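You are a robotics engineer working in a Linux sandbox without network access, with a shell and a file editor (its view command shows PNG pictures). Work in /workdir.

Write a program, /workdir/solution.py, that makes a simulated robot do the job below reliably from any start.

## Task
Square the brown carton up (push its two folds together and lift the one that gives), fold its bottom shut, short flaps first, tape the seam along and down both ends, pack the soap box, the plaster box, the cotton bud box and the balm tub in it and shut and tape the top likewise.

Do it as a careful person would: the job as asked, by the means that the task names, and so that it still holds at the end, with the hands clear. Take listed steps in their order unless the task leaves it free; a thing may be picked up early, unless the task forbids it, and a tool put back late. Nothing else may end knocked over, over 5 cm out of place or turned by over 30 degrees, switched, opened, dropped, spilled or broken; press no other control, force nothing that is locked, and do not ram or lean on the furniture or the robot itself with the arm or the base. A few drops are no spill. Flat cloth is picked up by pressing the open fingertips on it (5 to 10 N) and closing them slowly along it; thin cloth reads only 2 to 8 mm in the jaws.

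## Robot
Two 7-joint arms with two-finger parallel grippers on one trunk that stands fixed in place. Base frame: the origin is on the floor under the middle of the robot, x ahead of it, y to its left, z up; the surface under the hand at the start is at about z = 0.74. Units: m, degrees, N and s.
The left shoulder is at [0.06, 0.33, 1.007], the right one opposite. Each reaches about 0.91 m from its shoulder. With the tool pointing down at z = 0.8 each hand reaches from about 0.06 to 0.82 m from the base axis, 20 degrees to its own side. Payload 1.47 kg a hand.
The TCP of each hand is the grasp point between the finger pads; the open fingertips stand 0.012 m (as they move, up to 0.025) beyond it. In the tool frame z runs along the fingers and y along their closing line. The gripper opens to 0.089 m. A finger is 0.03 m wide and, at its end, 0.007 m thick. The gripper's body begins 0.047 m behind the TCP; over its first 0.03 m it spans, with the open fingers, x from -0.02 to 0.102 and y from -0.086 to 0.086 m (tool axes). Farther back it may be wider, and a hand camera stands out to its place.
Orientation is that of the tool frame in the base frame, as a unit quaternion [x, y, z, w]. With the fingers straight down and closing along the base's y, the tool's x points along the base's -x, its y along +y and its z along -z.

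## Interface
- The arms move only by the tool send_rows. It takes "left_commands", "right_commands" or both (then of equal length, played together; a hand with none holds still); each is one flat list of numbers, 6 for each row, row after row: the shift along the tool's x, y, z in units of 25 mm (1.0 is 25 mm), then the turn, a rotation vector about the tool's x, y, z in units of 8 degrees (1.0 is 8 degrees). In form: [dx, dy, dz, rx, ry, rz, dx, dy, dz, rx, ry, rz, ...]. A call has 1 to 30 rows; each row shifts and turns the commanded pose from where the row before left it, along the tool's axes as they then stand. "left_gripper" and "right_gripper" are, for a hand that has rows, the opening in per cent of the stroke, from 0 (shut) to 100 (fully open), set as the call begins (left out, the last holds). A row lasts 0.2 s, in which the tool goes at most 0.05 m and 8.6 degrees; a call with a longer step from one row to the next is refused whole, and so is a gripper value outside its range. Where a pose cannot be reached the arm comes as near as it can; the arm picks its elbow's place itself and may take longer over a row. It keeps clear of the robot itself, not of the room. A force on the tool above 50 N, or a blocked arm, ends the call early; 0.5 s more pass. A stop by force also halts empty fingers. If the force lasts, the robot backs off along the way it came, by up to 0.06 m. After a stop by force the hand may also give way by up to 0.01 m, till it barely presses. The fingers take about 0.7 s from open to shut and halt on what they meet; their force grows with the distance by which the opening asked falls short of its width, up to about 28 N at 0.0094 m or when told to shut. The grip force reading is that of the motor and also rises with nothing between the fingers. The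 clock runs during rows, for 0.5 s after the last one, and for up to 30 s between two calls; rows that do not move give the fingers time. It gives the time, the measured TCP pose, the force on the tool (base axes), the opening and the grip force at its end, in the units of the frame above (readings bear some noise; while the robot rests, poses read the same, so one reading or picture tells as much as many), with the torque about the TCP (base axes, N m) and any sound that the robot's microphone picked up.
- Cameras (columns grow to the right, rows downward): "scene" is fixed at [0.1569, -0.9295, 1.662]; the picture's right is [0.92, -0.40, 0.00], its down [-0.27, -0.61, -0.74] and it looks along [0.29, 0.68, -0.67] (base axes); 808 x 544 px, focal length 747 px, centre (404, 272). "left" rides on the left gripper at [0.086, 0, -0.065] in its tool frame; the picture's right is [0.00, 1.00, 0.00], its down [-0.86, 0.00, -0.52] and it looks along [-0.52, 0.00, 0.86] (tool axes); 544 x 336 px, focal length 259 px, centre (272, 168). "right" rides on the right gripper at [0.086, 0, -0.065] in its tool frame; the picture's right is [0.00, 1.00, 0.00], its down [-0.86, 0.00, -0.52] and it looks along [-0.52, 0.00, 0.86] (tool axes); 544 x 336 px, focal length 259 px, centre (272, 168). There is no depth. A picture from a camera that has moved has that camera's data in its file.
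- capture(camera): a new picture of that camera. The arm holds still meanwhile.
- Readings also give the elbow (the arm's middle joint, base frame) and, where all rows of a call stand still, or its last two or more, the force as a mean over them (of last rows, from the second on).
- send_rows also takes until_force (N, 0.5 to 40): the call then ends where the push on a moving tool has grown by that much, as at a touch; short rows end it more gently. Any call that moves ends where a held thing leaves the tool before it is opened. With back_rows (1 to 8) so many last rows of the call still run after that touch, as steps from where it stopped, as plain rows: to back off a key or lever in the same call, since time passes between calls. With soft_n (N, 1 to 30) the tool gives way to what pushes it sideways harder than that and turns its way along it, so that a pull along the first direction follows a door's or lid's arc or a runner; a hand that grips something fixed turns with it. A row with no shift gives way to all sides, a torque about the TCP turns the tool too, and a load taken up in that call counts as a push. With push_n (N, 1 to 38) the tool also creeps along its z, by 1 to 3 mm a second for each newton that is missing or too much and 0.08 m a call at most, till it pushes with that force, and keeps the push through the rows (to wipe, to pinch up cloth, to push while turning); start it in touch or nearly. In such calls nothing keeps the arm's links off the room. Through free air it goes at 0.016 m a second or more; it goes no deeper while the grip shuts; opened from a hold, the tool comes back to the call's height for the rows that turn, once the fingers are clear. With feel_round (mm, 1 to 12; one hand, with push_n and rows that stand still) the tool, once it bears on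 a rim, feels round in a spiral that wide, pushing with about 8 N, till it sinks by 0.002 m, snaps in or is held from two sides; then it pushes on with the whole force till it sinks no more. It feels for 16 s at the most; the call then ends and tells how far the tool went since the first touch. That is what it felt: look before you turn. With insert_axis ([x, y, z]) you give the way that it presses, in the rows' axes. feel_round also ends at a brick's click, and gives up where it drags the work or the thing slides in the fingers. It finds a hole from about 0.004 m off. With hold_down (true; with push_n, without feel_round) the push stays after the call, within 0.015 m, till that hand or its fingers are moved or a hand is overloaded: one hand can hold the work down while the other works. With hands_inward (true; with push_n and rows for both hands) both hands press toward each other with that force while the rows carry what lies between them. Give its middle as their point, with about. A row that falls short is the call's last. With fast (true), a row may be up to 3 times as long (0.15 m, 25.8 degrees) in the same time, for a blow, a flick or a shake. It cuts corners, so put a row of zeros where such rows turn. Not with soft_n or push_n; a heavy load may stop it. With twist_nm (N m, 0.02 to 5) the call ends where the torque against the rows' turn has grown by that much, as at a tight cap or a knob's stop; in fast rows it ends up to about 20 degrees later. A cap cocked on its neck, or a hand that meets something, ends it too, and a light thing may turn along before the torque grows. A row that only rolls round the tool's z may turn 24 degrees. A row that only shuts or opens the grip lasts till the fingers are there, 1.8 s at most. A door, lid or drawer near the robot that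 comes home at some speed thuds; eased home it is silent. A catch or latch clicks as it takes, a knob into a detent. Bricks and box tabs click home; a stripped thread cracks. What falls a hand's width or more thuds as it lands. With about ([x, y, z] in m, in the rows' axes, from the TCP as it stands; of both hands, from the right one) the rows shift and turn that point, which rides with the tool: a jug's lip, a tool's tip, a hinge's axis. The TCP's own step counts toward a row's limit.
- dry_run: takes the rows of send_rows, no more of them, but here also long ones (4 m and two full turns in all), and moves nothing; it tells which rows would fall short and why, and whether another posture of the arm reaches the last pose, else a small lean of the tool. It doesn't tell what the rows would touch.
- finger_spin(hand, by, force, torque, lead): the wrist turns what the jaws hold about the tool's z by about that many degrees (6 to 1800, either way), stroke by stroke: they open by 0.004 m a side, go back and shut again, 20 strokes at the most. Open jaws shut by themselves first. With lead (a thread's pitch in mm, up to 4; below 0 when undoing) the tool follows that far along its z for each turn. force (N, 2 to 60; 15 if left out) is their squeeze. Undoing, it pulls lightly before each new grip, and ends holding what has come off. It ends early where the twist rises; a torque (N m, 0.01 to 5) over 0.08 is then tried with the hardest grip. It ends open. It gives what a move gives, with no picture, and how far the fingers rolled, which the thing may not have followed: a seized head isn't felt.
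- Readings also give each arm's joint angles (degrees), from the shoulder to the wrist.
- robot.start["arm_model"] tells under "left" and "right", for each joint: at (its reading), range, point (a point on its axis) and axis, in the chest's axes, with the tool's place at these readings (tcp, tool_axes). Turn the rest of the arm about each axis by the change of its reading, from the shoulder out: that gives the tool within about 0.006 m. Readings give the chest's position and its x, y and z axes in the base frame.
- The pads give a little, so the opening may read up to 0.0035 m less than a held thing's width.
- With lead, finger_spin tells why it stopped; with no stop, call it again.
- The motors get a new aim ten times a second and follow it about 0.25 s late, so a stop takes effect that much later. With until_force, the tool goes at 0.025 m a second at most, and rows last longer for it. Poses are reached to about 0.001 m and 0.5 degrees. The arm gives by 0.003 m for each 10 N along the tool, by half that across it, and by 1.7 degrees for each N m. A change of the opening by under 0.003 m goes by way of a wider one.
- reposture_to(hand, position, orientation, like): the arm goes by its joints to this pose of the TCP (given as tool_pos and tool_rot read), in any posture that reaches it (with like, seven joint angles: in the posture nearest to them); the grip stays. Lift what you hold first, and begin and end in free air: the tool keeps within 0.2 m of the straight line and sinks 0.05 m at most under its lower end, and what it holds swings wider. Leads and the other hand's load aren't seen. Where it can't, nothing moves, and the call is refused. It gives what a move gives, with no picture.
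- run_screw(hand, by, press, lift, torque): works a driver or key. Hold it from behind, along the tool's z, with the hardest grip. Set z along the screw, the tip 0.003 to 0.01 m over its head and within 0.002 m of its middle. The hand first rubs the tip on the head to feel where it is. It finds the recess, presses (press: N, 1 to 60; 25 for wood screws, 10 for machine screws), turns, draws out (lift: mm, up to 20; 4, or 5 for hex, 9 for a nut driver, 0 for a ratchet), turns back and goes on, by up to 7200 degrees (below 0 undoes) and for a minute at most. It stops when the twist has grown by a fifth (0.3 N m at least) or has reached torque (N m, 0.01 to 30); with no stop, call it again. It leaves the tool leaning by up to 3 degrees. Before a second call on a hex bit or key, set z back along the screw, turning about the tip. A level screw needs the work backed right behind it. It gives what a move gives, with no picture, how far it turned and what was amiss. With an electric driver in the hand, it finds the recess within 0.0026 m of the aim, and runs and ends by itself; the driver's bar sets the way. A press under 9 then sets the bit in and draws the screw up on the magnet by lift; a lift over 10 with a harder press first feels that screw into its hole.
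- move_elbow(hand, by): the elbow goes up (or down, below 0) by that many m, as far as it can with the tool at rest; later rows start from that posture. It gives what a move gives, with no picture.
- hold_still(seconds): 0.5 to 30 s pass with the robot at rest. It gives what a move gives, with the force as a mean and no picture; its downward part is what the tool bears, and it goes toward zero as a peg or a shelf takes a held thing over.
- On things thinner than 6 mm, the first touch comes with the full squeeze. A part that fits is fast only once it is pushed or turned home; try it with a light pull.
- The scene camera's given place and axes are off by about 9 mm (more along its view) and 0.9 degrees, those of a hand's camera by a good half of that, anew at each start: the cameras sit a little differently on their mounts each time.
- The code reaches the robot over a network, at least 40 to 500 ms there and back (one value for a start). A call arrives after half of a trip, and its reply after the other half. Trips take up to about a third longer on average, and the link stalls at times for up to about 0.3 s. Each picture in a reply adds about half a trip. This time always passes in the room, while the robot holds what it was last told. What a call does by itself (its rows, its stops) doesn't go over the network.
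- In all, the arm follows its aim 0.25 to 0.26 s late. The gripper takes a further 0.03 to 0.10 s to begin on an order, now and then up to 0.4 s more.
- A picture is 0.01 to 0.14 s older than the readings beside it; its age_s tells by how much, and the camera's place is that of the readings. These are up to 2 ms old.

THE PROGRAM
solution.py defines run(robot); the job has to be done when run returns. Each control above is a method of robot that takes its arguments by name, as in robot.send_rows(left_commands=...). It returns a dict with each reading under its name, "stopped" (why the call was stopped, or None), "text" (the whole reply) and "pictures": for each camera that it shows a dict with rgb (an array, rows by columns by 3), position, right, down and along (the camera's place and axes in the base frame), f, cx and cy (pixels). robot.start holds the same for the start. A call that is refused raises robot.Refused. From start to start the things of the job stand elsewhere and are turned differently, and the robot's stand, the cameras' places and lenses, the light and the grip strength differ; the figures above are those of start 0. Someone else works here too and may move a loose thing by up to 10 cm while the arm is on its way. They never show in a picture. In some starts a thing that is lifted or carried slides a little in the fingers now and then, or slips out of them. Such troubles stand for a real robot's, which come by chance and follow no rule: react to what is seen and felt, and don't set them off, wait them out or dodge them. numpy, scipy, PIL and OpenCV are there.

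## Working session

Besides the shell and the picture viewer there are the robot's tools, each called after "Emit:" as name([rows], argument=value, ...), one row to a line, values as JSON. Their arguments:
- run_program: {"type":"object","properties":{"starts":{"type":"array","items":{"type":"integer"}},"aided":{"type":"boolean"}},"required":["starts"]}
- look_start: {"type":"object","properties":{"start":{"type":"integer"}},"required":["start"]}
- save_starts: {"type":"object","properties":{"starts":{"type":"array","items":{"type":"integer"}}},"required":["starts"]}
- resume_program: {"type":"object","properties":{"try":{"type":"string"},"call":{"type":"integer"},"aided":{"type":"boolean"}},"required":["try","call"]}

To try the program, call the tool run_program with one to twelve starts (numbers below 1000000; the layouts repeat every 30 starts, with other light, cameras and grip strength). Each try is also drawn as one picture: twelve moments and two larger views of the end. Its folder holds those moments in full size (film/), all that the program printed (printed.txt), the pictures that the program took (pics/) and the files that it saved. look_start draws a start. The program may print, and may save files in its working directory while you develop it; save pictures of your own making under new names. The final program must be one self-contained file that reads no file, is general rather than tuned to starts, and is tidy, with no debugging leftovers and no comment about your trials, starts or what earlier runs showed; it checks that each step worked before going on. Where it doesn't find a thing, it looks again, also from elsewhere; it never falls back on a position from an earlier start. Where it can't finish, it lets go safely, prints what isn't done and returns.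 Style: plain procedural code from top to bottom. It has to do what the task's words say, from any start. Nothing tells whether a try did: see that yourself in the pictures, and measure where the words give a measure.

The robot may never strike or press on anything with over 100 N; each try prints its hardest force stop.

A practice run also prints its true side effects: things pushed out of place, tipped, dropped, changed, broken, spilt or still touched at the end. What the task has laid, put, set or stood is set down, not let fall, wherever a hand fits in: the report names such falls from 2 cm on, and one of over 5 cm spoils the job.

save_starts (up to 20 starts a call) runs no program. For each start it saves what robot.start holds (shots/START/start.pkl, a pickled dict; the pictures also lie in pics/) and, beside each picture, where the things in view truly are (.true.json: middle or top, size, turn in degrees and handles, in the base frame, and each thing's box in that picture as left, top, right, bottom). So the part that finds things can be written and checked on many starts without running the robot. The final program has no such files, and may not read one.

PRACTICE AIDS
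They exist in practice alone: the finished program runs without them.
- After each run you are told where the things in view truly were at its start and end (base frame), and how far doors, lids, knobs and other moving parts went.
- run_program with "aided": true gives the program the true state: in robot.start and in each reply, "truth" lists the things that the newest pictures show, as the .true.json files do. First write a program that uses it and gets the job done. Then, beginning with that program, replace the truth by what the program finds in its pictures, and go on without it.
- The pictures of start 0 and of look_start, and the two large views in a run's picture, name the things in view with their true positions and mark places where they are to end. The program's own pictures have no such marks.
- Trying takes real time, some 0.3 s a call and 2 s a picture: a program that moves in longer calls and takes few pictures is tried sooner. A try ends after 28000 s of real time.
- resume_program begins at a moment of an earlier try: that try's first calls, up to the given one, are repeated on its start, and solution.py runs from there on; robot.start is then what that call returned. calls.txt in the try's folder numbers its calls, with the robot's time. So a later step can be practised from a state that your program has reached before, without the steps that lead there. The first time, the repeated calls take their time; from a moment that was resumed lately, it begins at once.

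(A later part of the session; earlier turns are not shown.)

```bash
cd /workdir; sed -n 330,640p src/c_steps.py
```

```text
    shift("right", Z * 0.07, step=0.02)
    gun = gun_in(photo("right"), [S["home"]])
    rise(["right"])
    if gun is None or not at_home(gun):
        raise Trouble("the tape gun is not back in its place")
    S["gun at"], S["gun astray"] = gun[0], False


def at_home(gun):
    return norm(gun[0] - S["home"][0]) < 0.03 and norm(rotvec(gun[1] @ S["home"][1].T)) < np.radians(18)


def fetch_gun():
    """Bring a tape gun that fell back to its place."""
    for _ in range(8):
        gun = find_gun()
        if at_home(gun):
            S["gun astray"] = False
            return
        raise Trouble("to do")


def gun_at(box, s, height, lean, aside=0.0):
    """The right hand's pose for the roller's middle at s along the seam and a height over the shut flaps."""
    ahead = -box["u"]
    axes = tool_axes(box["v"], -cos(lean) * ahead - sin(lean) * Z)
    point = box["mid"] + s * ahead + Z * (HALF_H + height) + aside * box["v"]
    return {"right": place(point, axes @ S["held"][1].T, S["held"][0] + S["held"][1] @ ROLLER)}


def roller_state(box, lean):
    """Where the roller is, and the force on it: as a vector, and as an angle from the first wall's normal."""
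    position, axes = measured("right")
    origin, gun = axes @ S["held"][0], axes @ S["held"][1]
    arm, weight = origin + gun @ ROLLER, Z * S["weight"]
    moment = reading("right", "moment") - np.cross(origin + gun @ GUN_MASS_AT, weight)
    force = unit(arm) * ((reading("right", "contact_force") - weight) @ unit(arm)) + np.cross(moment, arm) / (arm @ arm)
    force -= box["v"] * (force @ box["v"])
    if norm(force) > 18:
        raise Trouble("the roller is caught")
    at = position + arm - box["mid"]
    return {"s": -at @ box["u"], "height": at[2] - HALF_H, "aside": at @ box["v"], "force": force, "lean": lean,
            "angle": (np.degrees(np.arctan2(force[2], force @ box["u"])) + 90) % 360 - 90}


def roll(box, state, by, angle, push, lean=None):
    """Move the roller on, pressing it with push on a face whose normal has that angle."""
    lean = state["lean"] if lean is None else lean
    ahead = -box["u"]

    def give(force, lean):
        along = cos(lean) * ahead + sin(lean) * Z
        return 0.0026 * force - 0.0021 * along * (along @ force)

    if reading("right", "width") > S["closed"] + 0.0012:
        # The load pries the fingers open: more of it would only turn the gun in them.
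        push = min(push, max(norm(state["force"]), 4.5))
    roller = S["held"][0] + S["held"][1] @ ROLLER
    point = S["right"][0] + S["right"][1] @ roller + by - 0.5 * state["aside"] * box["v"]
    point += give(state["force"], state["lean"]) - give(push * (sin(angle) * Z - cos(angle) * ahead), lean)
    pose = place(point, turn(np.cross(Z, ahead), state["lean"] - lean) @ S["right"][1], roller)
    rows = int(max(norm(pose[0] - S["right"][0]) / 0.006, abs(lean - state["lean"]) / 2.5)) + 1
    play({"right": between(S["right"], pose, rows) + [pose] * 3})
    return roller_state(box, lean)


def bring_gun(box):
    """Carry the gun to the carton's left end: low and behind the carton, or over it where there is no room."""
    aside, low = min(0.16, S["free_to"] - 0.03 - box["mid"][0]), TABLE + 0.05 - box["mid"][2] - HALF_H
    if aside > 0.135:
        way = [(0.17, low, 50, aside), (-0.10, low, 45, aside), (-0.175, low, 62, aside - 0.02), (-0.175, -0.06, 76, 0.06)]
    else:
        way = [(0.22, 0.03, 45, 0.09), (0.03, 0.03, 42, 0.08), (-0.16, 0.03, 50, 0.08), (-0.16, -0.02, 72, 0.03)]
    for station in way + [(-0.15, -0.06, 86, 0)]:
        go(gun_at(box, *station), step=0.03, spin=5)
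    if not see_held_gun():
        raise Trouble("the tape gun does not hang in the fingers as it should")
    go(gun_at(box, -0.15, -0.06, 86), rows=3)


def tape_seam():
    """Roll tape up the left wall, along the seam and down the right wall, and cut it. Returns whether it ran in one piece."""
    box, stay = S["box"], np.zeros(3)
    u, v = box["u"], box["v"]
    check_hold()
    state = roll(box, roller_state(box, 86), -u * 0.025, 0, 1)
    for push in (2.5, 3, 3.5, 4, 4.5, 5, 5.5):
        state = roll(box, state, stay, 0, push)
    while state["angle"] < 20 and state["height"] < 0.015:
        if state["height"] < -0.04:
            S["heard"].clear()
        state = roll(box, state, Z * np.clip(-0.004 - state["height"], 0.005, 0.0125), 0, 5.5)
    for _ in range(10):
        if state["angle"] < 76:
            a = np.clip(state["angle"], 0, 90)
            b = min(a + 30, 90)
            state = roll(box, state, ROLLER_R * ((cos(b) - cos(a)) * u + (sin(b) - sin(a)) * Z), b, 5.5)
    for _ in range(2):
        state = roll(box, state, -u * 0.012, 90, 7)
    shift("left", Z * 0.03, step=0.004)
    shift("left", -v * 0.12, step=0.02)
    state = roller_state(box, 86)
    while state["s"] < 0.085:
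        state = roll(box, state, -u * 0.02, 90, 6.5, np.interp(state["s"] + 0.02, [-0.085, 0.085], [86, 25]))
    go({"left": shifted(on_seam(box, 0.06, 0.02), -v * 0.12)}, step=0.02)
    go({"left": on_seam(box, 0.06, 0.02)}, step=0.02)
    go({"left": on_seam(box, 0.06, -0.010)}, step=0.005)
    state = roller_state(box, state["lean"])
    while state["force"][2] > 2.5 and state["s"] < 0.14:
        state = roll(box, state, -u * 0.004, 90, 5.5, 25)
    state = roll(box, state, -u * 0.003 - Z * 0.012, 180, 0, 8)
    for _ in range(5):
        if -state["force"] @ u < 4.7:
            state = roll(box, state, stay, 180, 5.5)
    for depth in (0.015, 0.026, 0.037):
        state = roll(box, state, -Z * max(depth + state["height"], 0), 180, 5.5)
    whole = "snap" not in S["heard"]
    state = roll(box, state, -Z * (0.052 + state["height"]), 180, 5.5)
    S["heard"].clear()
    for lean in (25, 40, 45, 50, 55):
        if "snap" not in S["heard"]:
            state = roll(box, state, stay, 180, 4.5, lean)
    roll(box, state, stay, 180, 0)
    shift("right", -u * 0.03, step=0.005)
    go(gun_at(box, 0.20, -0.03, 55), step=0.015, spin=4)
    shift("left", Z * 0.03, step=0.005)
    upright = tool_axes(-Z, S["left"][1][:, 0])
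    go({"left": (S["left"][0] + Z * 0.05, upright)}, step=0.02, spin=6)
    go({"left": (box["mid"] * [1, 1, 0] + u * 0.14 + Z * 1.02, upright)}, step=0.03)
    return whole


# ---------------------------------------------------------------- the goods

def find_good(name):
    """Look for one of the goods to the left of the carton, from one place after another."""
    x, y = S["work"][0] + 0.08, S["box"]["mid"][1] + 0.37
    for ahead, aside, lean in ((0, 0, 18), (0.1, 0, 0), (-0.1, 0, 18), (0, -0.15, 10)):
        good = good_in(look_down("left", x + ahead, y + aside, 0.42, lean), name, TRAY_TOP)
        if good:
            return good
    raise Trouble("the %s is not to be seen" % name)


def take_good(name):
    """Grip one of the goods across its width, with the camera on the side away from the arm."""
    width = GOODS[name][0]

    def over(good, lift):
        along = X if name == "balm tub" else good[1][:, 1]
        along = along * np.sign(along @ (good[0] - [0.06, 0.33, 0]))
        point = np.array([good[0][0], good[0][1], TRAY_TOP + 0.009 + lift])
        return {"left": place(point, tool_axes(-Z, along), [0, 0, tip_length(width)])}

    good = find_good(name)
    for _ in range(7):
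        go(over(good, 0.12), widths={"left": width + 0.022})
        go(over(good, 0.07), step=0.03)
        guess, good = good, good_in(photo("left"), name, TRAY_TOP)
        if good is None or norm((good[0] - guess[0])[:2]) > 0.015:
            good = good or find_good(name)
        elif go(over(good, 0.04), until_force=6) and go(over(good, 0), until_force=6):
            break
        else:
            # A finger stands on a neighbour: slide it into the gap, and widen the gap to both sides.
            shift("left", -Z * 0.003, rows=3)
            closing = S["left"][1][:, 1]
            side = closing * np.sign(np.cross(Z, reading("left", "moment")) @ closing)
            shift("left", -0.024 * side, step=0.003)
            shift("left", 0.024 * side, step=0.003)
            shift("left", Z * 0.03, step=0.01)
    else:
        raise Trouble("the fingers find no room beside the " + name)
    grip("left", width - 0.008)
    if abs(reading("left", "width") - width) > 0.0045:
        grip("left", width + 0.022)
        raise Trouble("the fingers did not get the " + name)
    S["holding"]["left"], S["taken at"] = width - 0.006, S["left"]
    go(over(good, 0.08), step=0.02)


def pack(name, end, side):
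    """Set one of the goods into a quarter of the carton. The far ones are then pushed to the wall, to leave room for the fingers."""
    width, _, height = GOODS[name]

    def inside(box, s, aside, lift, lean=0.0):
        u, v = box["u"], box["v"]
        point = box["mid"] + end * s * u + aside * v + Z * (lift + 0.007 - HALF_H)
        return {"left": place(point, tool_axes(sin(lean) * v - cos(lean) * Z, -end * u), [0, 0, tip_length(width)])}

    take_good(name)
    go({"left": (S["left"][0] * [1, 1, 0] + [-0.04, 0, 0.98], S["left"][1])}, step=0.03)
    twist = np.degrees(np.arctan2(S["left"][1][1, 0], S["left"][1][0, 0]))
    go({"left": (np.array([S["work"][0], S["box"]["mid"][1] + 0.2, 1.0]), tool_axes(-Z, turn(Z, (twist - 90 * end) / 2) @ X))}, step=0.03, spin=6)
    box = approach_carton(lambda b: {**inside(b, 0.028, 0, 0.215), "right": over_ends(b)["right"]})
    # The hand is nearly as wide as the carton: it leans, so that its knuckles pass the flaps' edges one after the other.
    for aside, lift in ((0.028, 0.19), (0.029, 0.104), (0.016, 0.096), (0.016, 0.06)):
        touch(inside(box, 0.028, aside * side, lift, 16 * side), 7, spin=3)
    go(inside(box, 0.047, 0.028 * side, 0.055, 16 * side), step=0.008)
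    go(inside(box, 0.047, 0.028 * side, 0.010, 16 * side), step=0.004, until_force=3)
    del S["holding"]["left"]
    grip("left", width + 0.007)
    go(inside(box, 0.047, 0.028 * side, 0.055, 16 * side), step=0.008)
    go(inside(box, 0.040, -0.012 * (side > 0), 0.060), step=0.008, spin=3, widths={"left": 0})
    if side > 0:
        go(inside(box, 0.045, -0.014, 0.012), step=0.008, until_force=4)
        go(inside(box, 0.045, 0.075 - width - 0.013, 0.012), step=0.004)
    go(inside(box, 0.030, 0, 0.06), step=0.015)
    go(inside(box, 0.028, 0, 0.215), step=0.025)
    good = good_in(photo("left"), name, TABLE + 0.007)
    if good is None or abs((good[0] - box["mid"]) @ box["u"]) > HALF_L or abs((good[0] - box["mid"]) @ box["v"]) > HALF_W:
        raise Trouble("the %s is not seen in the carton" % name)


# ---------------------------------------------------------------- the job

def shut_and_tape():
    fold_long_flaps()
    take_gun()
    bring_gun(S["box"])
    whole = tape_seam()
    return_gun()
    box = approach_carton(over_ends, CAMERA_UP)
    if not whole or not all(taped(view, box) for view in S["views"]):
        raise Trouble("the tape does not run in one piece from end wall to end wall")


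def let_go():
    """Draw the hands back, put down what they hold, and lift them clear."""
    S.update({hand: measured(hand) for hand in HANDS})
    for hand in HANDS:
        if S[hand][0][2] < 1.0 or hand in S["holding"]:
            shift(hand, 0.035 * (Z if hand in S["holding"] else -S[hand][1][:, 2]), step=0.01)
    rise(["left"])
    if "left" in S["holding"]:
        go({"left": shifted(S["taken at"], Z * 0.22)}, step=0.03, spin=6)
        go({"left": shifted(S["taken at"], Z * 0.05)}, step=0.03)
        go({"left": S["taken at"]}, until_force=4)
        grip("left", S["holding"].pop("left") + 0.02)
        rise(["left"])
    if "right" in S["holding"]:
        go({"left": (S["left"][0] * [1, 0, 1] + Y * 0.25, S["left"][1])})
        roller = S["right"][0] + S["right"][1] @ (S["held"][0] + S["held"][1] @ ROLLER) - S["box"]["mid"]
        if -roller @ S["box"]["u"] < 0.2:
            for s in (-roller @ S["box"]["u"], 0.22):
                go(gun_at(S["box"], s, 0.035, 50, max(0.05, roller @ S["box"]["v"])), step=0.02, spin=4)
        return_gun()
    rise()


def find_carton():
    """Look for the carton from above, in any stance and with its flaps at any fold that a broken-off step may leave."""
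    box = S["box"]
    others = [{"angle": angle} for angle in (2.0, 35.0, 65.0, 90.0) if box["stance"] == "lying"]
    others += [{"stance": stance} for stance in STANCES if box["angle"] > 70]
    others += [folded(box, short, short, long, long) for short, long in ((0, 0), (85, 0), (85, 45), (90, 90))]
    for ahead in (0, 0.1, -0.08):
        views = [look_down(hand, box["mid"][0] + ahead, box["mid"][1] + 0.2 * SIDES[hand]) for hand in ("left", "right")]
        found = carton_in(views, [nudge_box({**box, **other}, np.zeros(8)) for other in [{}] + others])
        if found:
            S["box"] = found
            return
    raise Trouble("the carton is not to be seen")


def attempt(step, *arguments):
    """Do a step. Where it goes wrong, put things in order and do it again. Returns whether it was done."""
    for tries in range(5):
        try:
            if tries:
                let_go()
                if "box" in S:
                    find_carton()
                if S["gun astray"]:
                    fetch_gun()
            step(*arguments)
            return True
        except (Trouble, S["robot"].Refused) as trouble:
            print("Trouble:", trouble)
    return False


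def run(robot):
    S.clear()
    S.update({"robot": robot, "now": robot.start, "heard": [], "holding": {}, "white": {}, "gun astray": False})
    S.update({hand: measured(hand) for hand in HANDS})
    steps = [("find the carton", survey), ("square the carton", square_up),
             ("stand it bottom up", quarter_turn, -10, 80, "bottom up"),
             ("fold the bottom's short flaps", fold_short_flaps), ("shut and tape the bottom", shut_and_tape),
             ("lay it on its side", quarter_turn, 80, -10, "lying"), ("stand it upright", quarter_turn, 80, -10, "upright"),
             *[("pack the " + name, pack, name, end, side) for name, end, side in zip(GOODS, (-1, -1, 1, 1), (1, -1, 1, -1))],
             ("fold the top's short flaps", fold_short_flaps), ("shut and tape the top", shut_and_tape)]
    while steps and attempt(*steps[0][1:]):
        steps.pop(0)
    if steps:
        print("Not done:", ", ".join(step[0] for step in steps))
        with suppress(Trouble, robot.Refused):
            let_go()
```

```bash
cd /workdir; cat dev/lg.sh dev/mk.sh dev/proxy2.py dev/shot.py; ls runs | tail -15
```

```text
#!/bin/bash
# lg.sh try from to [width] [grep]: compact log
awk -v a=$2 -v b=$3 '/^#/{n=substr($1,2)+0} n>=a&&n<=b' /workdir/runs/$1/log.txt | sed -e 's/tape_seam>roll:[0-9]* //; s/shut_and_tape>//; s/approach_carton>see_carton:[0-9]* //; s/ s90,90 l90,90//; s/ snan,nan lnan,nan//; s/-0,/0,/g; s/,-0\]/,0]/g' | awk '/^#/{printf "\n%s",$0;next}{gsub(/^ +/," ");printf "%s",$0}' | grep -E "${5:-.}" | cut -c1-${4:-200}; echo
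#!/bin/bash
# mk.sh truth|see [try N]
cd /workdir
{ cat src/a_base.py; [ $1 = truth ] && cat src/b_truth.py || cat src/b_see.py; cat src/c_steps.py; [ $1 = see ] && sed -n '/^def true_box/,/^def see_carton/p' src/b_truth.py | head -n -1
if [ -n "$2" ]; then echo "_SRC='$(ls -d /workdir/runs/$2*)/rec.pkl'; _N=$3"; else echo "_SRC=None; _N=0"; fi; cat dev/proxy2.py; } > solution.py; python -m py_compile solution.py


# ---- practice-only wrapper: records and logs replies, replays them when resuming ----
import pickle as _pk, builtins as _bi, traceback as _tb, sys as _sys
_LOG=open('log.txt','w'); _TR={}
def dbg(*a): _bi.print(*a,file=_LOG); _LOG.flush()
def _f(p,k=1): return ','.join('%.0f'%(x*k) for x in p)
_NAMES=['%s wall'%n for n in ('left','right','front','back')]+['%s %s flap'%(n,e) for e in ('bottom','top') for n in ('left','right','front','back')]
def _better(b,T):
    if not b: return b
    for e in ('bottom','top'): b[e]=[T.get('brown carton %s %s flap'%(n,e),{}).get('now',0) for n in ('left','right','front','back')]
    idx=[];P=[]
    for k,n in enumerate(_NAMES):
        t=T.get('brown carton'+('' if n=='front wall' else ' '+n))
        if t: idx.append(k); P.append(t['centre'])
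    if len(idx)<3: return b
    def mk(p): u=turn(Z,p[3])@Y; return dict(b,mid=p[:3],u=u,v=np.cross(u,Z))
    p=np.array([*b['mid'],-np.degrees(np.arctan2(b['u'][0],b['u'][1]))]); f=lambda p:(np.array([x.mean(0) for x in carton_shape(mk(p))])[idx]-P).ravel()
    r=f(p); J=np.column_stack([f(p+d)-r for d in np.eye(4)*1e-3])*1e3
    return mk(p-np.linalg.lstsq(J,r,rcond=None)[0])
def _truth(T):
    o=[]; D={t['name']:t for t in T}
    try:
        b=_better(true_box(D),D)
        if b: o.append('B[%s] y%.0f W%.0f %s s%s l%s'%(_f(b['mid'],1000),np.degrees(np.arctan2(b['v'][1],b['v'][0])),b['angle'],b['stance'][:2],_f(b['short']),_f(b['long'])))
    except NameError: pass
    return ' '.join(o),D
class _Proxy:
    def __init__(s,robot,src,n):
        s.r=robot; s.Refused=robot.Refused; s.n=n; s.i=0; s.f=open('rec.pkl','wb'); s.old=[]
        if src:
            with open(src,'rb') as f:
                try:
                    while True: s.old.append(_pk.load(f))
                except EOFError: pass
            s.start=s.old.pop(0)
        else: s.start=robot.start
        _pk.dump(s.start,s.f); s.warned=0; s.last={}
    def __getattr__(s,name):
        def call(**kw):
            s.i+=1; globals()['CALL']=s.i; name_=name
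            fr=[(f.name,f.lineno) for f in _tb.extract_stack()[:-1] if 'solution' in f.filename]
            fr=[f for f in fr if f[0] not in ('run','go','play','sweep','shift','photo','g','<listcomp>','<lambda>','attempt')]
            if s.i<=s.n:
                nm,k,rep=s.old[s.i-1][:3]
                same=nm==name and k.keys()==kw.keys() and all((np.shape(k[a])==np.shape(kw[a]) and np.allclose(k[a],kw[a],atol=0.06 if a!='like' else 3)) if not isinstance(k[a],str) else k[a]==kw[a] for a in k)
                if not same and s.warned<3: s.warned+=1; _bi.print('REPLAY MISMATCH at call',s.i,nm,name)
                kw=k; name_=nm
            else:
                try: rep=getattr(s.r,name)(**kw)
                except s.Refused as e: rep=('refused',str(e))
            keep={k:S[k] for k in ('box','held','work','mount','home') if k in S}
            _pk.dump((name_,kw,rep,fr,keep),s.f); s.f.flush()
            where='>'.join(f[0] for f in fr[-2:])+':%d'%(fr[-1][1] if fr else 0)
            if isinstance(rep,tuple): dbg('#%d'%s.i,where,'REFUSED',rep[1]); raise s.Refused(rep[1])
            tr,D=_truth(rep.get('truth',[])); _TR.update(D); line='#%d %s'%(s.i,where)
            if name_=='capture': line+=' PIC '+kw['camera']
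            else:
                line+=' t%.0f'%rep['time_s']
                for h in HANDS:
                    F=rep[h+'_contact_force']
                    if h+'_commands' in kw or kw.get('hand')==h or norm(F)>2.5: line+=' %s[%s] F[%s] w%.0f'%(h[0].upper(),_f(rep[h+'_tool_pos'],1000),_f(F),1000*rep[h+'_width'])
                if name_=='reposture_to': line+=' q'+_f(rep[kw['hand']+'_joint angles'])
            if tr!=s.last.get('B'): line+=' '+tr; s.last['B']=tr
            for n,t in D.items():
                if n in GOODS or n=='red tape gun':
                    x='%s[%s] y%.0f t%.0f'%(n.split()[-2][:3],_f(t['centre'],1000),t['yaw'],t['tilt']); o=s.last.get(n)
                    if o is None or (norm(np.array(t['centre'])-o)>.0025 and (name_=='capture' or n in GOODS or 'roll' not in where)): line+=' '+x; s.last[n]=np.array(t['centre'])
            if 'heard' in rep['text']: line+=' <%s>'%rep['text'].split('heard:')[-1].split('\n')[0].strip()
            if rep['stopped']: line+=' STOP '+rep['stopped'][11:70]
            if 'out of reach' in rep['text']: line+=' SHORT '+[l for l in rep['text'].split('\n') if 'out of reach' in l][0][:200]
            dbg(line)
            return rep
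        return call
_rs=roller_state
def roller_state(box,lean):
    st=_rs(box,lean); dbg('      b%.0f s%.0f h%.0f v%.0f f%.1f a%.0f'%(lean,st['s']*1e3,st['height']*1e3,st['aside']*1e3,norm(st['force']),st['angle'])); return st
def _box(b): return 'B[%s] y%.0f W%.0f %s f%s'%(_f(b['mid'],1000),np.degrees(np.arctan2(b['v'][1],b['v'][0])),b['angle'],b['stance'][:2],_f(b[upper_end(b)]))
def _pose(g): return '[%s] y%.0f up%s'%(_f(g[0],1000),np.degrees(np.arctan2(g[1][1,0],g[1][0,0])),_f(g[1][2],10))
def _wrap(name,show):
    f=globals()[name]
    def g(*a,**k):
        r=f(*a,**k); dbg('   =%s'%name[:6],show(r,*a) if r is not None or name=='see_held_gun' else None,'q%s'%S.get('q')); return r
    globals()[name]=g
_wrap('carton_in',lambda r,*a:_box(r)); _wrap('gun_in',lambda r,*a:_pose(r)); _wrap('good_in',lambda r,*a:_pose(r))
_wrap('calibrate',lambda r,*a:_box(r)+' '+' '.join(_f(m[:3],1000)+'/'+_f(m[3:],10) for m in S['mount'].values()))
_wrap('see_held_gun',lambda r:str(r)+' roller %s tau %.0f grip %s'%(_f(S['held'][0]+S['held'][1]@ROLLER,1000),np.degrees(np.arctan2(S['held'][1][2,0],S['held'][1][0,0])),_f(S['held'][1].T@([0,0,.0245]-S['held'][0]),1000)))
_wrap('taped',lambda r,*a:r)
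def print(*a): _bi.print('#%s'%globals().get('CALL'),*a); dbg('   !!',*a)
_run=run
def run(robot):
    try: _run(_Proxy(robot,_SRC,_N))
    except Exception: _bi.print(_tb.format_exc()[-700:]); dbg(_tb.format_exc()[-300:])
    _bi.print('calls',globals().get('CALL'))
"""helpers: views of a recorded run, with the run's own mounts"""
exec(open('/workdir/dev/vis.py').read())
def views(tr):
    st,L=looks(tr); S['white']={}
    for l in L: l['v']=develop(l['hand'],l['pic'])
    S['mount']=L[-1]['keep'].get('mount',S['mount'])
    return {l['i']:l for l in L}
if __name__=='__main__' and sys.argv[0].endswith('shot.py'):
    ims=[]
    for a in sys.argv[2:]:
        tr,ids=a.split(':'); V=views(tr)
        for i in (V if ids=='all' else eval('['+ids+']')):
            i=sorted(V)[i] if i<0 else i
            if i not in V: continue
            p=V[i]['v']['rgb'].astype(float); ims.append(label(np.clip(p*225/np.percentile(p,90),0,255).astype(np.uint8),'%s %d %s'%(tr.split('start')[-1],i,V[i]['hand'][0])))
    c=int(sys.argv[1]); mont(ims,c,'tmp/m.png',min(1,2.6/c))
049_start57
050_start61
050_start82
051_start61
051_start82
052_start82
053_start82
054_start27
054_start34
054_start53
054_start66
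054_start68
054_start77
054_start84
054_start85
```

```bash
cd /workdir; bash dev/lg.sh 054_start68 350 470 230
```

```text
#350 fold_short_flaps>touch:280 t664 L[415,72,913] F[0,0,0] w0 R[395,-244,915] F[0,1,0] w0
#351 fold_short_flaps:762 t665 L[414,48,915] F[0,0,0] w0 R[396,-220,914] F[0,0,0] w0 B[406,-86,792] y-4 W88 up s0,0 l-1,-2
#352 fold_short_flaps:763 t671 L[410,-23,828] F[0,-3,1] w0 R[401,-151,828] F[1,2,2] w0 B[407,-86,792] y-3 W88 up s135,137 l-1,-2
#353 fold_short_flaps>wait:254 t701 L[410,-22,828] F[0,-4,1] w0 R[401,-152,827] F[2,2,1] w0 B[407,-86,792] y-3 W87 up s136,138 lnan,-1
#354 fold_short_flaps:765 t705 L[412,0,888] F[1,1,-1] w0 R[399,-172,889] F[1,0,1] w0 B[407,-86,792] y-3 W87 up s83,83 l-1,-1
#355 fold_short_flaps:766 t706 L[412,9,970] F[-1,0,-1] w0 R[399,-182,968] F[0,0,0] w0
#356 fold_short_flaps>approach_carton:590 t708 L[415,77,985] F[1,0,0] w0 R[394,-250,986] F[0,0,0] w0 B[407,-87,792] y-3 W87 up s83,83 l-1,-1
#357 PIC left
#358 PIC right =carton B[406,-86,792] y-3 W89 up f10,86,-1,-1 q170 !! Trouble: a short flap does not stay down
#359 let_go:1141 t712 L[416,85,1017] F[0,0,0] w0 B[407,-86,792] y-3 W87 up s83,83 l-1,-1
#360 let_go:1141 t713 R[393,-259,1016] F[0,1,0] w0 B[407,-87,792] y-3 W87 up s83,83 l-1,-1
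#361 look_down>swing:263 t715 L[365,113,1090] F[0,1,0] w0 q45,-39,1,140,-25,59,56 B[407,-86,792] y-3 W87 up s83,83 l-1,-1
#362 look_down>grip:250 t717 L[366,113,1090] F[-1,0,-1] w89
#363 find_carton>look_down:602 PIC left
#364 look_down>swing:263 t719 R[378,-276,1050] F[0,-1,1] w0 q7,-45,0,145,4,64,52
#365 look_down>swing:263 t720 R[366,-286,1090] F[1,0,1] w0 q13,-60,0,152,-8,58,15 B[407,-87,792] y-3 W87 up s83,83 l-1,-1
#366 look_down>grip:250 t722 R[366,-286,1090] F[0,1,-1] w89
#367 find_carton>look_down:602 PIC right =carton B[409,-87,792] y-3 W87 up f85,85,-1,-2 q259
#368 approach_carton>swing:263 t728 L[419,76,1000] F[0,-1,0] w89 q30,-12,-1,127,15,60,109 B[407,-86,792] y-4 W87 up s83,83 l-1,-1
#369 approach_carton>swing:263 t729 R[382,-270,1044] F[0,0,0] w89 q9,-44,-1,146,4,62,54 B[407,-86,792] y-3 W87 up s83,83 l-1,-1
#370 approach_carton>swing:263 t731 R[399,-250,1000] F[0,1,0] w89 q4,-27,0,139,16,67,92 B[407,-87,792] y-3 W87 up s83,83 l-1,-1
#371 fold_short_flaps>approach_carton:590 t732 L[419,76,984] F[0,1,0] w0 R[399,-250,984] F[0,0,0] w0
#372 PIC left
#373 PIC right =carton B[406,-86,792] y-3 W89 up f85,85,-1,-2 q175
#374 fold_long_flaps>rise:275 t734 L[418,77,1000] F[-1,0,-1] w0 R[398,-250,1001] F[0,0,1] w0
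#375 fold_long_flaps>swing:263 t735 R[503,-232,1016] F[1,0,0] w0 q7,-12,-6,128,31,58,77
#376 fold_long_flaps>swing:263 t738 L[276,-11,1022] F[0,0,0] w0 q65,-38,0,157,-54,30,73 B[407,-86,792] y-3 W87 up s83,83 l-1,-1
#377 fold_long_flaps>approach_carton:590 t739 L[275,-131,983] F[0,1,1] w0 R[503,-181,987] F[0,0,0] w0 B[407,-86,792] y-4 W87 up s83,83 l-1,-1
#378 PIC left
#379 PIC right =carton B[409,-88,792] y-3 W87 up f85,85,-2,-1 q239
#380 fold_long_flaps>touch:280 t744 L[279,-132,913] F[0,0,0] w0 R[508,-186,916] F[-1,0,0] w0
#381 fold_long_flaps:807 t745 L[299,-133,913] F[-2,0,-1] w0 R[488,-184,916] F[3,-1,0] w0 B[406,-86,792] y-4 W88 up s83,83 l2,2
#382 fold_long_flaps:808 t749 L[378,-139,872] F[-2,0,5] w0 R[427,-179,874] F[2,-1,6] w0 B[403,-88,792] y-3 W90 up s90,90 l88,90 soa[446,-133,762] y-4 t0 bud[448,-43,764] y175 t0 bal[380,-44,764] y174 t0
#383 fold_long_flaps:811 t750 L[385,-128,878] F[-2,-1,2] w20 R[426,-178,874] F[2,-2,6] w0 B[404,-87,792] y-3 W90 up s90,90 l89,85
#384 fold_long_flaps:811 t751 L[392,-120,878] F[-2,-2,4] w40 R[426,-178,874] F[3,-2,6] w0
#385 fold_long_flaps:811 t752 L[398,-114,877] F[-1,-2,2] w60 R[426,-178,873] F[2,1,4] w0 B[404,-87,792] y-3 W90 up s90,90 l90,84
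#386 fold_long_flaps:812 t753 L[402,-115,869] F[-7,5,15] w62 R[425,-178,873] F[2,1,3] w0 B[404,-87,792] y-3 W90 up
#387 fold_long_flaps:813 t755 L[403,-116,869] F[-5,3,12] w61 R[423,-178,889] F[0,0,1] w0
#388 fold_long_flaps:814 t756 L[403,-116,869] F[-4,4,14] w61 R[419,-269,981] F[1,0,-1] w0
#389 fold_long_flaps>see_carton:489 PIC right =carton B[405,-87,792] y-3 W89 up f90,90,90,90 q91
#390 look_down>rise:275 t758 L[403,-116,869] F[-5,4,14] w61 R[418,-268,999] F[0,0,1] w0
#391 look_down>swing:263 t760 L[403,-116,869] F[-4,3,14] w61 R[417,-361,1029] F[0,0,-1] w0 q-13,-38,-3,148,24,55,19 B[404,-88,792] y-3 W90 up
#392 look_down>swing:263 t762 L[403,-116,869] F[-4,2,13] w61 R[392,-450,1060] F[1,-1,0] w0 q-26,-48,0,151,17,50,-35
#393 look_down>grip:250 t764 L[403,-116,869] F[-4,4,13] w61 R[391,-450,1060] F[0,0,0] w89
#394 find_gun>look_down:602 PIC right =gun_in [431,-449,770] y-2 up0,0,10 q202
#395 take_gun>lift_gun:858 t766 L[403,-116,869] F[-3,3,12] w61 R[338,-463,989] F[0,0,0] w56 B[405,-88,792] y-3 W90 up
#396 lift_gun>touch:280 t772 L[403,-116,869] F[-4,2,13] w61 R[336,-463,858] F[0,1,-1] w56
#397 take_gun>lift_gun:860 PIC right =gun_in [431,-450,769] y-2 up0,0,10 q160
#398 lift_gun>touch:280 t774 L[403,-116,869] F[-3,4,13] w61 R[336,-463,827] F[0,0,0] w56
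#399 lift_gun>touch:280 t776 L[404,-116,869] F[-4,3,12] w61 R[336,-464,788] F[0,0,-1] w56
#400 take_gun>lift_gun:868 t778 L[404,-116,869] F[-4,3,12] w61 R[335,-463,788] F[0,1,2] w22
#401 take_gun>lift_gun:874 t784 L[404,-116,869] F[-2,2,12] w61 R[484,-469,995] F[0,0,-4] w22 tap[531,-455,887] y-4 t67
#402 lift_gun>grip:250 t785 L[404,-116,869] F[-2,2,13] w61 R[484,-469,996] F[1,0,-4] w22
#403 take_gun>lift_gun:876 t787 L[404,-116,869] F[-3,2,13] w61 R[486,-469,1033] F[0,-1,-5] w22 tap[532,-454,924] y-3 t68
#404 lift_gun>wait:254 t788 L[404,-116,869] F[-3,2,13] w61 R[486,-468,1032] F[0,1,-4] w22
#405 take_gun>see_held_gun:550 PIC right =see_he True roller -53,34,259 tau 102 grip -99,-16,3 q77
#406 bring_gun:983 t792 L[404,-116,869] F[-4,3,14] w61 R[542,-409,1015] F[1,0,-4] w22 tap[548,-322,936] y86 t89
#407 bring_gun:983 t794 L[404,-116,869] F[-2,2,12] w61 R[558,-159,1000] F[0,0,-4] w22 tap[565,-65,928] y86 t89
#408 bring_gun:983 t796 L[404,-116,869] F[-2,2,12] w61 R[546,-13,1040] F[0,0,-5] w22 tap[552,56,944] y86 t90
#409 bring_gun:983 t798 L[404,-116,869] F[-3,2,13] w61 R[473,54,1048] F[1,0,-4] w22 tap[477,99,939] y85 t89
#410 bring_gun:983 t799 L[404,-116,869] F[-2,0,13] w61 R[413,80,1051] F[0,0,-4] w22 tap[417,105,935] y80 t90
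#411 bring_gun>see_held_gun:550 PIC right =see_he True roller -51,35,258 tau 102 grip -97,-17,2 q41
#412 bring_gun:986 t801 L[404,-116,869] F[-3,2,12] w61 R[413,78,1048] F[0,0,-4] w22 tap[416,103,933] y79 t89 b86 s-150 h-61 v2 f0.2 a224
#413 t803 L[404,-116,869] F[-3,2,12] w61 R[409,51,1048] F[0,1,-5] w22 b86 s-125 h-61 v-1 f1.1 a-38
#414 t805 L[404,-116,869] F[-2,1,13] w61 R[409,47,1048] F[1,3,-4] w22 b86 s-122 h-62 v-0 f1.7 a-12
#415 t806 L[404,-116,869] F[-3,2,12] w61 R[409,43,1047] F[0,3,-4] w22 b86 s-120 h-62 v-1 f2.3 a1
#416 t808 L[404,-116,869] F[-2,2,12] w61 R[409,40,1048] F[0,3,-4] w22 b86 s-120 h-62 v-0 f3.5 a2
#417 t809 L[404,-116,869] F[-2,2,12] w61 R[409,39,1048] F[-1,4,-5] w22 b86 s-119 h-62 v0 f3.7 a-9
#418 t810 L[404,-117,869] F[-3,1,11] w61 R[409,38,1048] F[0,4,-2] w22 <rip> b86 s-119 h-62 v-0 f4.4 a21
#419 t812 L[404,-117,869] F[-2,0,11] w60 R[408,36,1049] F[0,5,-4] w22 B[405,-89,792] y-3 W90 up b86 s-119 h-61 v0 f4.3 a-4
#420 t813 L[404,-117,869] F[-2,0,12] w60 R[408,33,1049] F[1,5,-6] w22 soa[448,-135,762] y-4 t0 b86 s-117 h-61 v1 f5.5 a-17
#421 t814 L[404,-117,869] F[-1,0,11] w60 R[408,33,1054] F[0,5,-5] w22 <snap, rip> SHORT right hand out of reach, approached as far as the arm can: row 2 (row 2: the arm would meet the other arm; short by 0.006 m and 0.0 degrees) !
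#422 let_go:1141 t815 L[392,-108,883] F[-2,1,6] w60 R[408,31,1052] F[-1,0,-4] w22 B[402,-99,792] y-4 W90 up s89,89 l79,77 soa[443,-145,762] y-5 t0 pla[375,-141,760] y-8 t0 bud[447,-55,764] y174 t0 bal[379,-54,764] y173 t0 tap[412,
#423 let_go:1141 t816 L[392,-108,883] F[-1,0,5] w60 R[409,31,1052] F[0,1,-4] w22 B[402,-98,792] y-4 W90 up s89,89 l79,77
#424 let_go:1141 t818 L[384,-103,891] F[1,0,3] w59 R[409,31,1052] F[0,0,-5] w22 B[400,-98,792] y-4 W90 up s89,89 l74,68
#425 let_go:1141 t819 L[382,-103,890] F[0,0,3] w59 R[408,32,1087] F[0,0,-4] w22 B[400,-98,792] y-4 W90 up s89,88 l72,67 tap[413,63,972] y82 t89
#426 let_go>rise:275 t822 L[384,-103,996] F[0,1,0] w59 R[408,32,1087] F[-1,0,-4] w22 B[400,-97,792] y-4 W90 up s87,87 l53,53
#427 let_go:1150 t824 L[374,-6,997] F[-15,9,6] w60 R[398,64,1092] F[7,4,-10] w23 tap[413,109,971] y67 t85 <snap> STOP row 5 (right hand): the force on the tool passed its limit 
#428 let_go:1150 t825 R[399,61,1095] F[0,0,-3] w22 tap[415,102,972] y63 t85 !! Trouble: the arm met something
#429 let_go:1141 t826 L[374,-11,1003] F[1,0,6] w60 R[399,61,1127] F[0,-1,-10] w22 tap[414,102,1004] y64 t85
#430 let_go:1150 t827 L[372,62,1001] F[1,2,-1] w60 R[390,86,1132] F[0,1,-3] w23 tap[423,144,982] y51 t79 STOP row 4 (right hand): the force on the tool passed its limit 
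#431 let_go:1150 t828 R[390,84,1131] F[3,0,-1] w22 tap[422,138,976] y49 t80 !! Trouble: the arm met something
#432 let_go:1141 t830 L[371,59,1001] F[-2,0,-2] w60 R[392,84,1166] F[2,0,-4] w22 tap[425,138,1012] y49 t79
#433 let_go:1150 t832 L[371,252,1003] F[-1,0,0] w60 R[391,84,1165] F[1,1,-5] w22 tap[432,119,1000] y18 t77
#434 let_go:1154 t834 R[454,-30,1101] F[0,-1,-4] w22 tap[496,63,960] y61 t81
#435 let_go:1154 t839 R[429,-452,1101] F[0,1,-5] w22 B[332,-277,792] y-59 W90 up s87,87 l53,53 soa[319,-338,762] y-60 t0 pla[282,-280,760] y-62 t0 bud[394,-289,764] y120 t0 bal[355,-233,764] y119 t0 tap[470,-360,958] y61 t81
#436 let_go>return_gun:901 t841 R[449,-463,1064] F[0,0,0] w0 B[332,-277,792] y-59 W90 up s88,88 l59,53 tap[372,-449,810] y-91 t37 STOP row 9 (right hand): the held thing left the tool; the comma
#437 let_go>return_gun:901 t842 L[370,250,1001] F[0,0,0] w60 !! Trouble: a thing slipped out of the right hand
#438 look_down>swing:263 t844 L[476,242,854] F[1,0,1] w60 q101,16,-104,152,-82,-19,66
#439 look_down>swing:263 t846 L[487,146,900] F[0,1,-2] w60 q73,-11,-51,146,-54,20,61
#440 look_down>swing:263 t848 L[365,113,1090] F[0,0,1] w60 q46,-39,1,140,-25,59,56
#441 look_down>grip:250 t850 L[365,113,1090] F[0,0,0] w89
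#442 find_carton>look_down:602 PIC left
#443 look_down>swing:263 t851 R[365,-287,1090] F[0,0,0] w0 q13,-60,0,152,-8,58,15
#444 look_down>grip:250 t853 R[366,-287,1090] F[0,0,0] w88
#445 find_carton>look_down:602 PIC right =carton None q47
#446 look_down>swing:263 t858 L[465,113,1090] F[0,1,1] w89 q33,-23,2,129,-22,50,45
#447 look_down>grip:250 t859 L[465,113,1090] F[0,0,0] w89
#448 find_carton>look_down:602 PIC left
#449 look_down>swing:263 t861 R[466,-287,1091] F[-1,-1,0] w88 q8,-37,-1,141,-6,46,11
#450 look_down>grip:250 t862 R[465,-287,1090] F[0,0,0] w88
#451 find_carton>look_down:602 PIC right =carton None q67
#452 look_down>swing:263 t868 L[285,113,1090] F[0,1,-1] w89 q67,-48,-2,143,-31,73,71
#453 look_down>grip:250 t869 L[285,113,1090] F[0,0,0] w89
#454 find_carton>look_down:602 PIC left
#455 look_down>swing:263 t871 R[285,-287,1090] F[0,0,0] w88 q22,-79,0,156,-12,74,22
#456 look_down>grip:250 t872 R[286,-287,1090] F[1,-1,0] w88
#457 find_carton>look_down:602 PIC right =carton None q19 !! Trouble: the carton is not to be seen !! Not done: shut and tape the top
```

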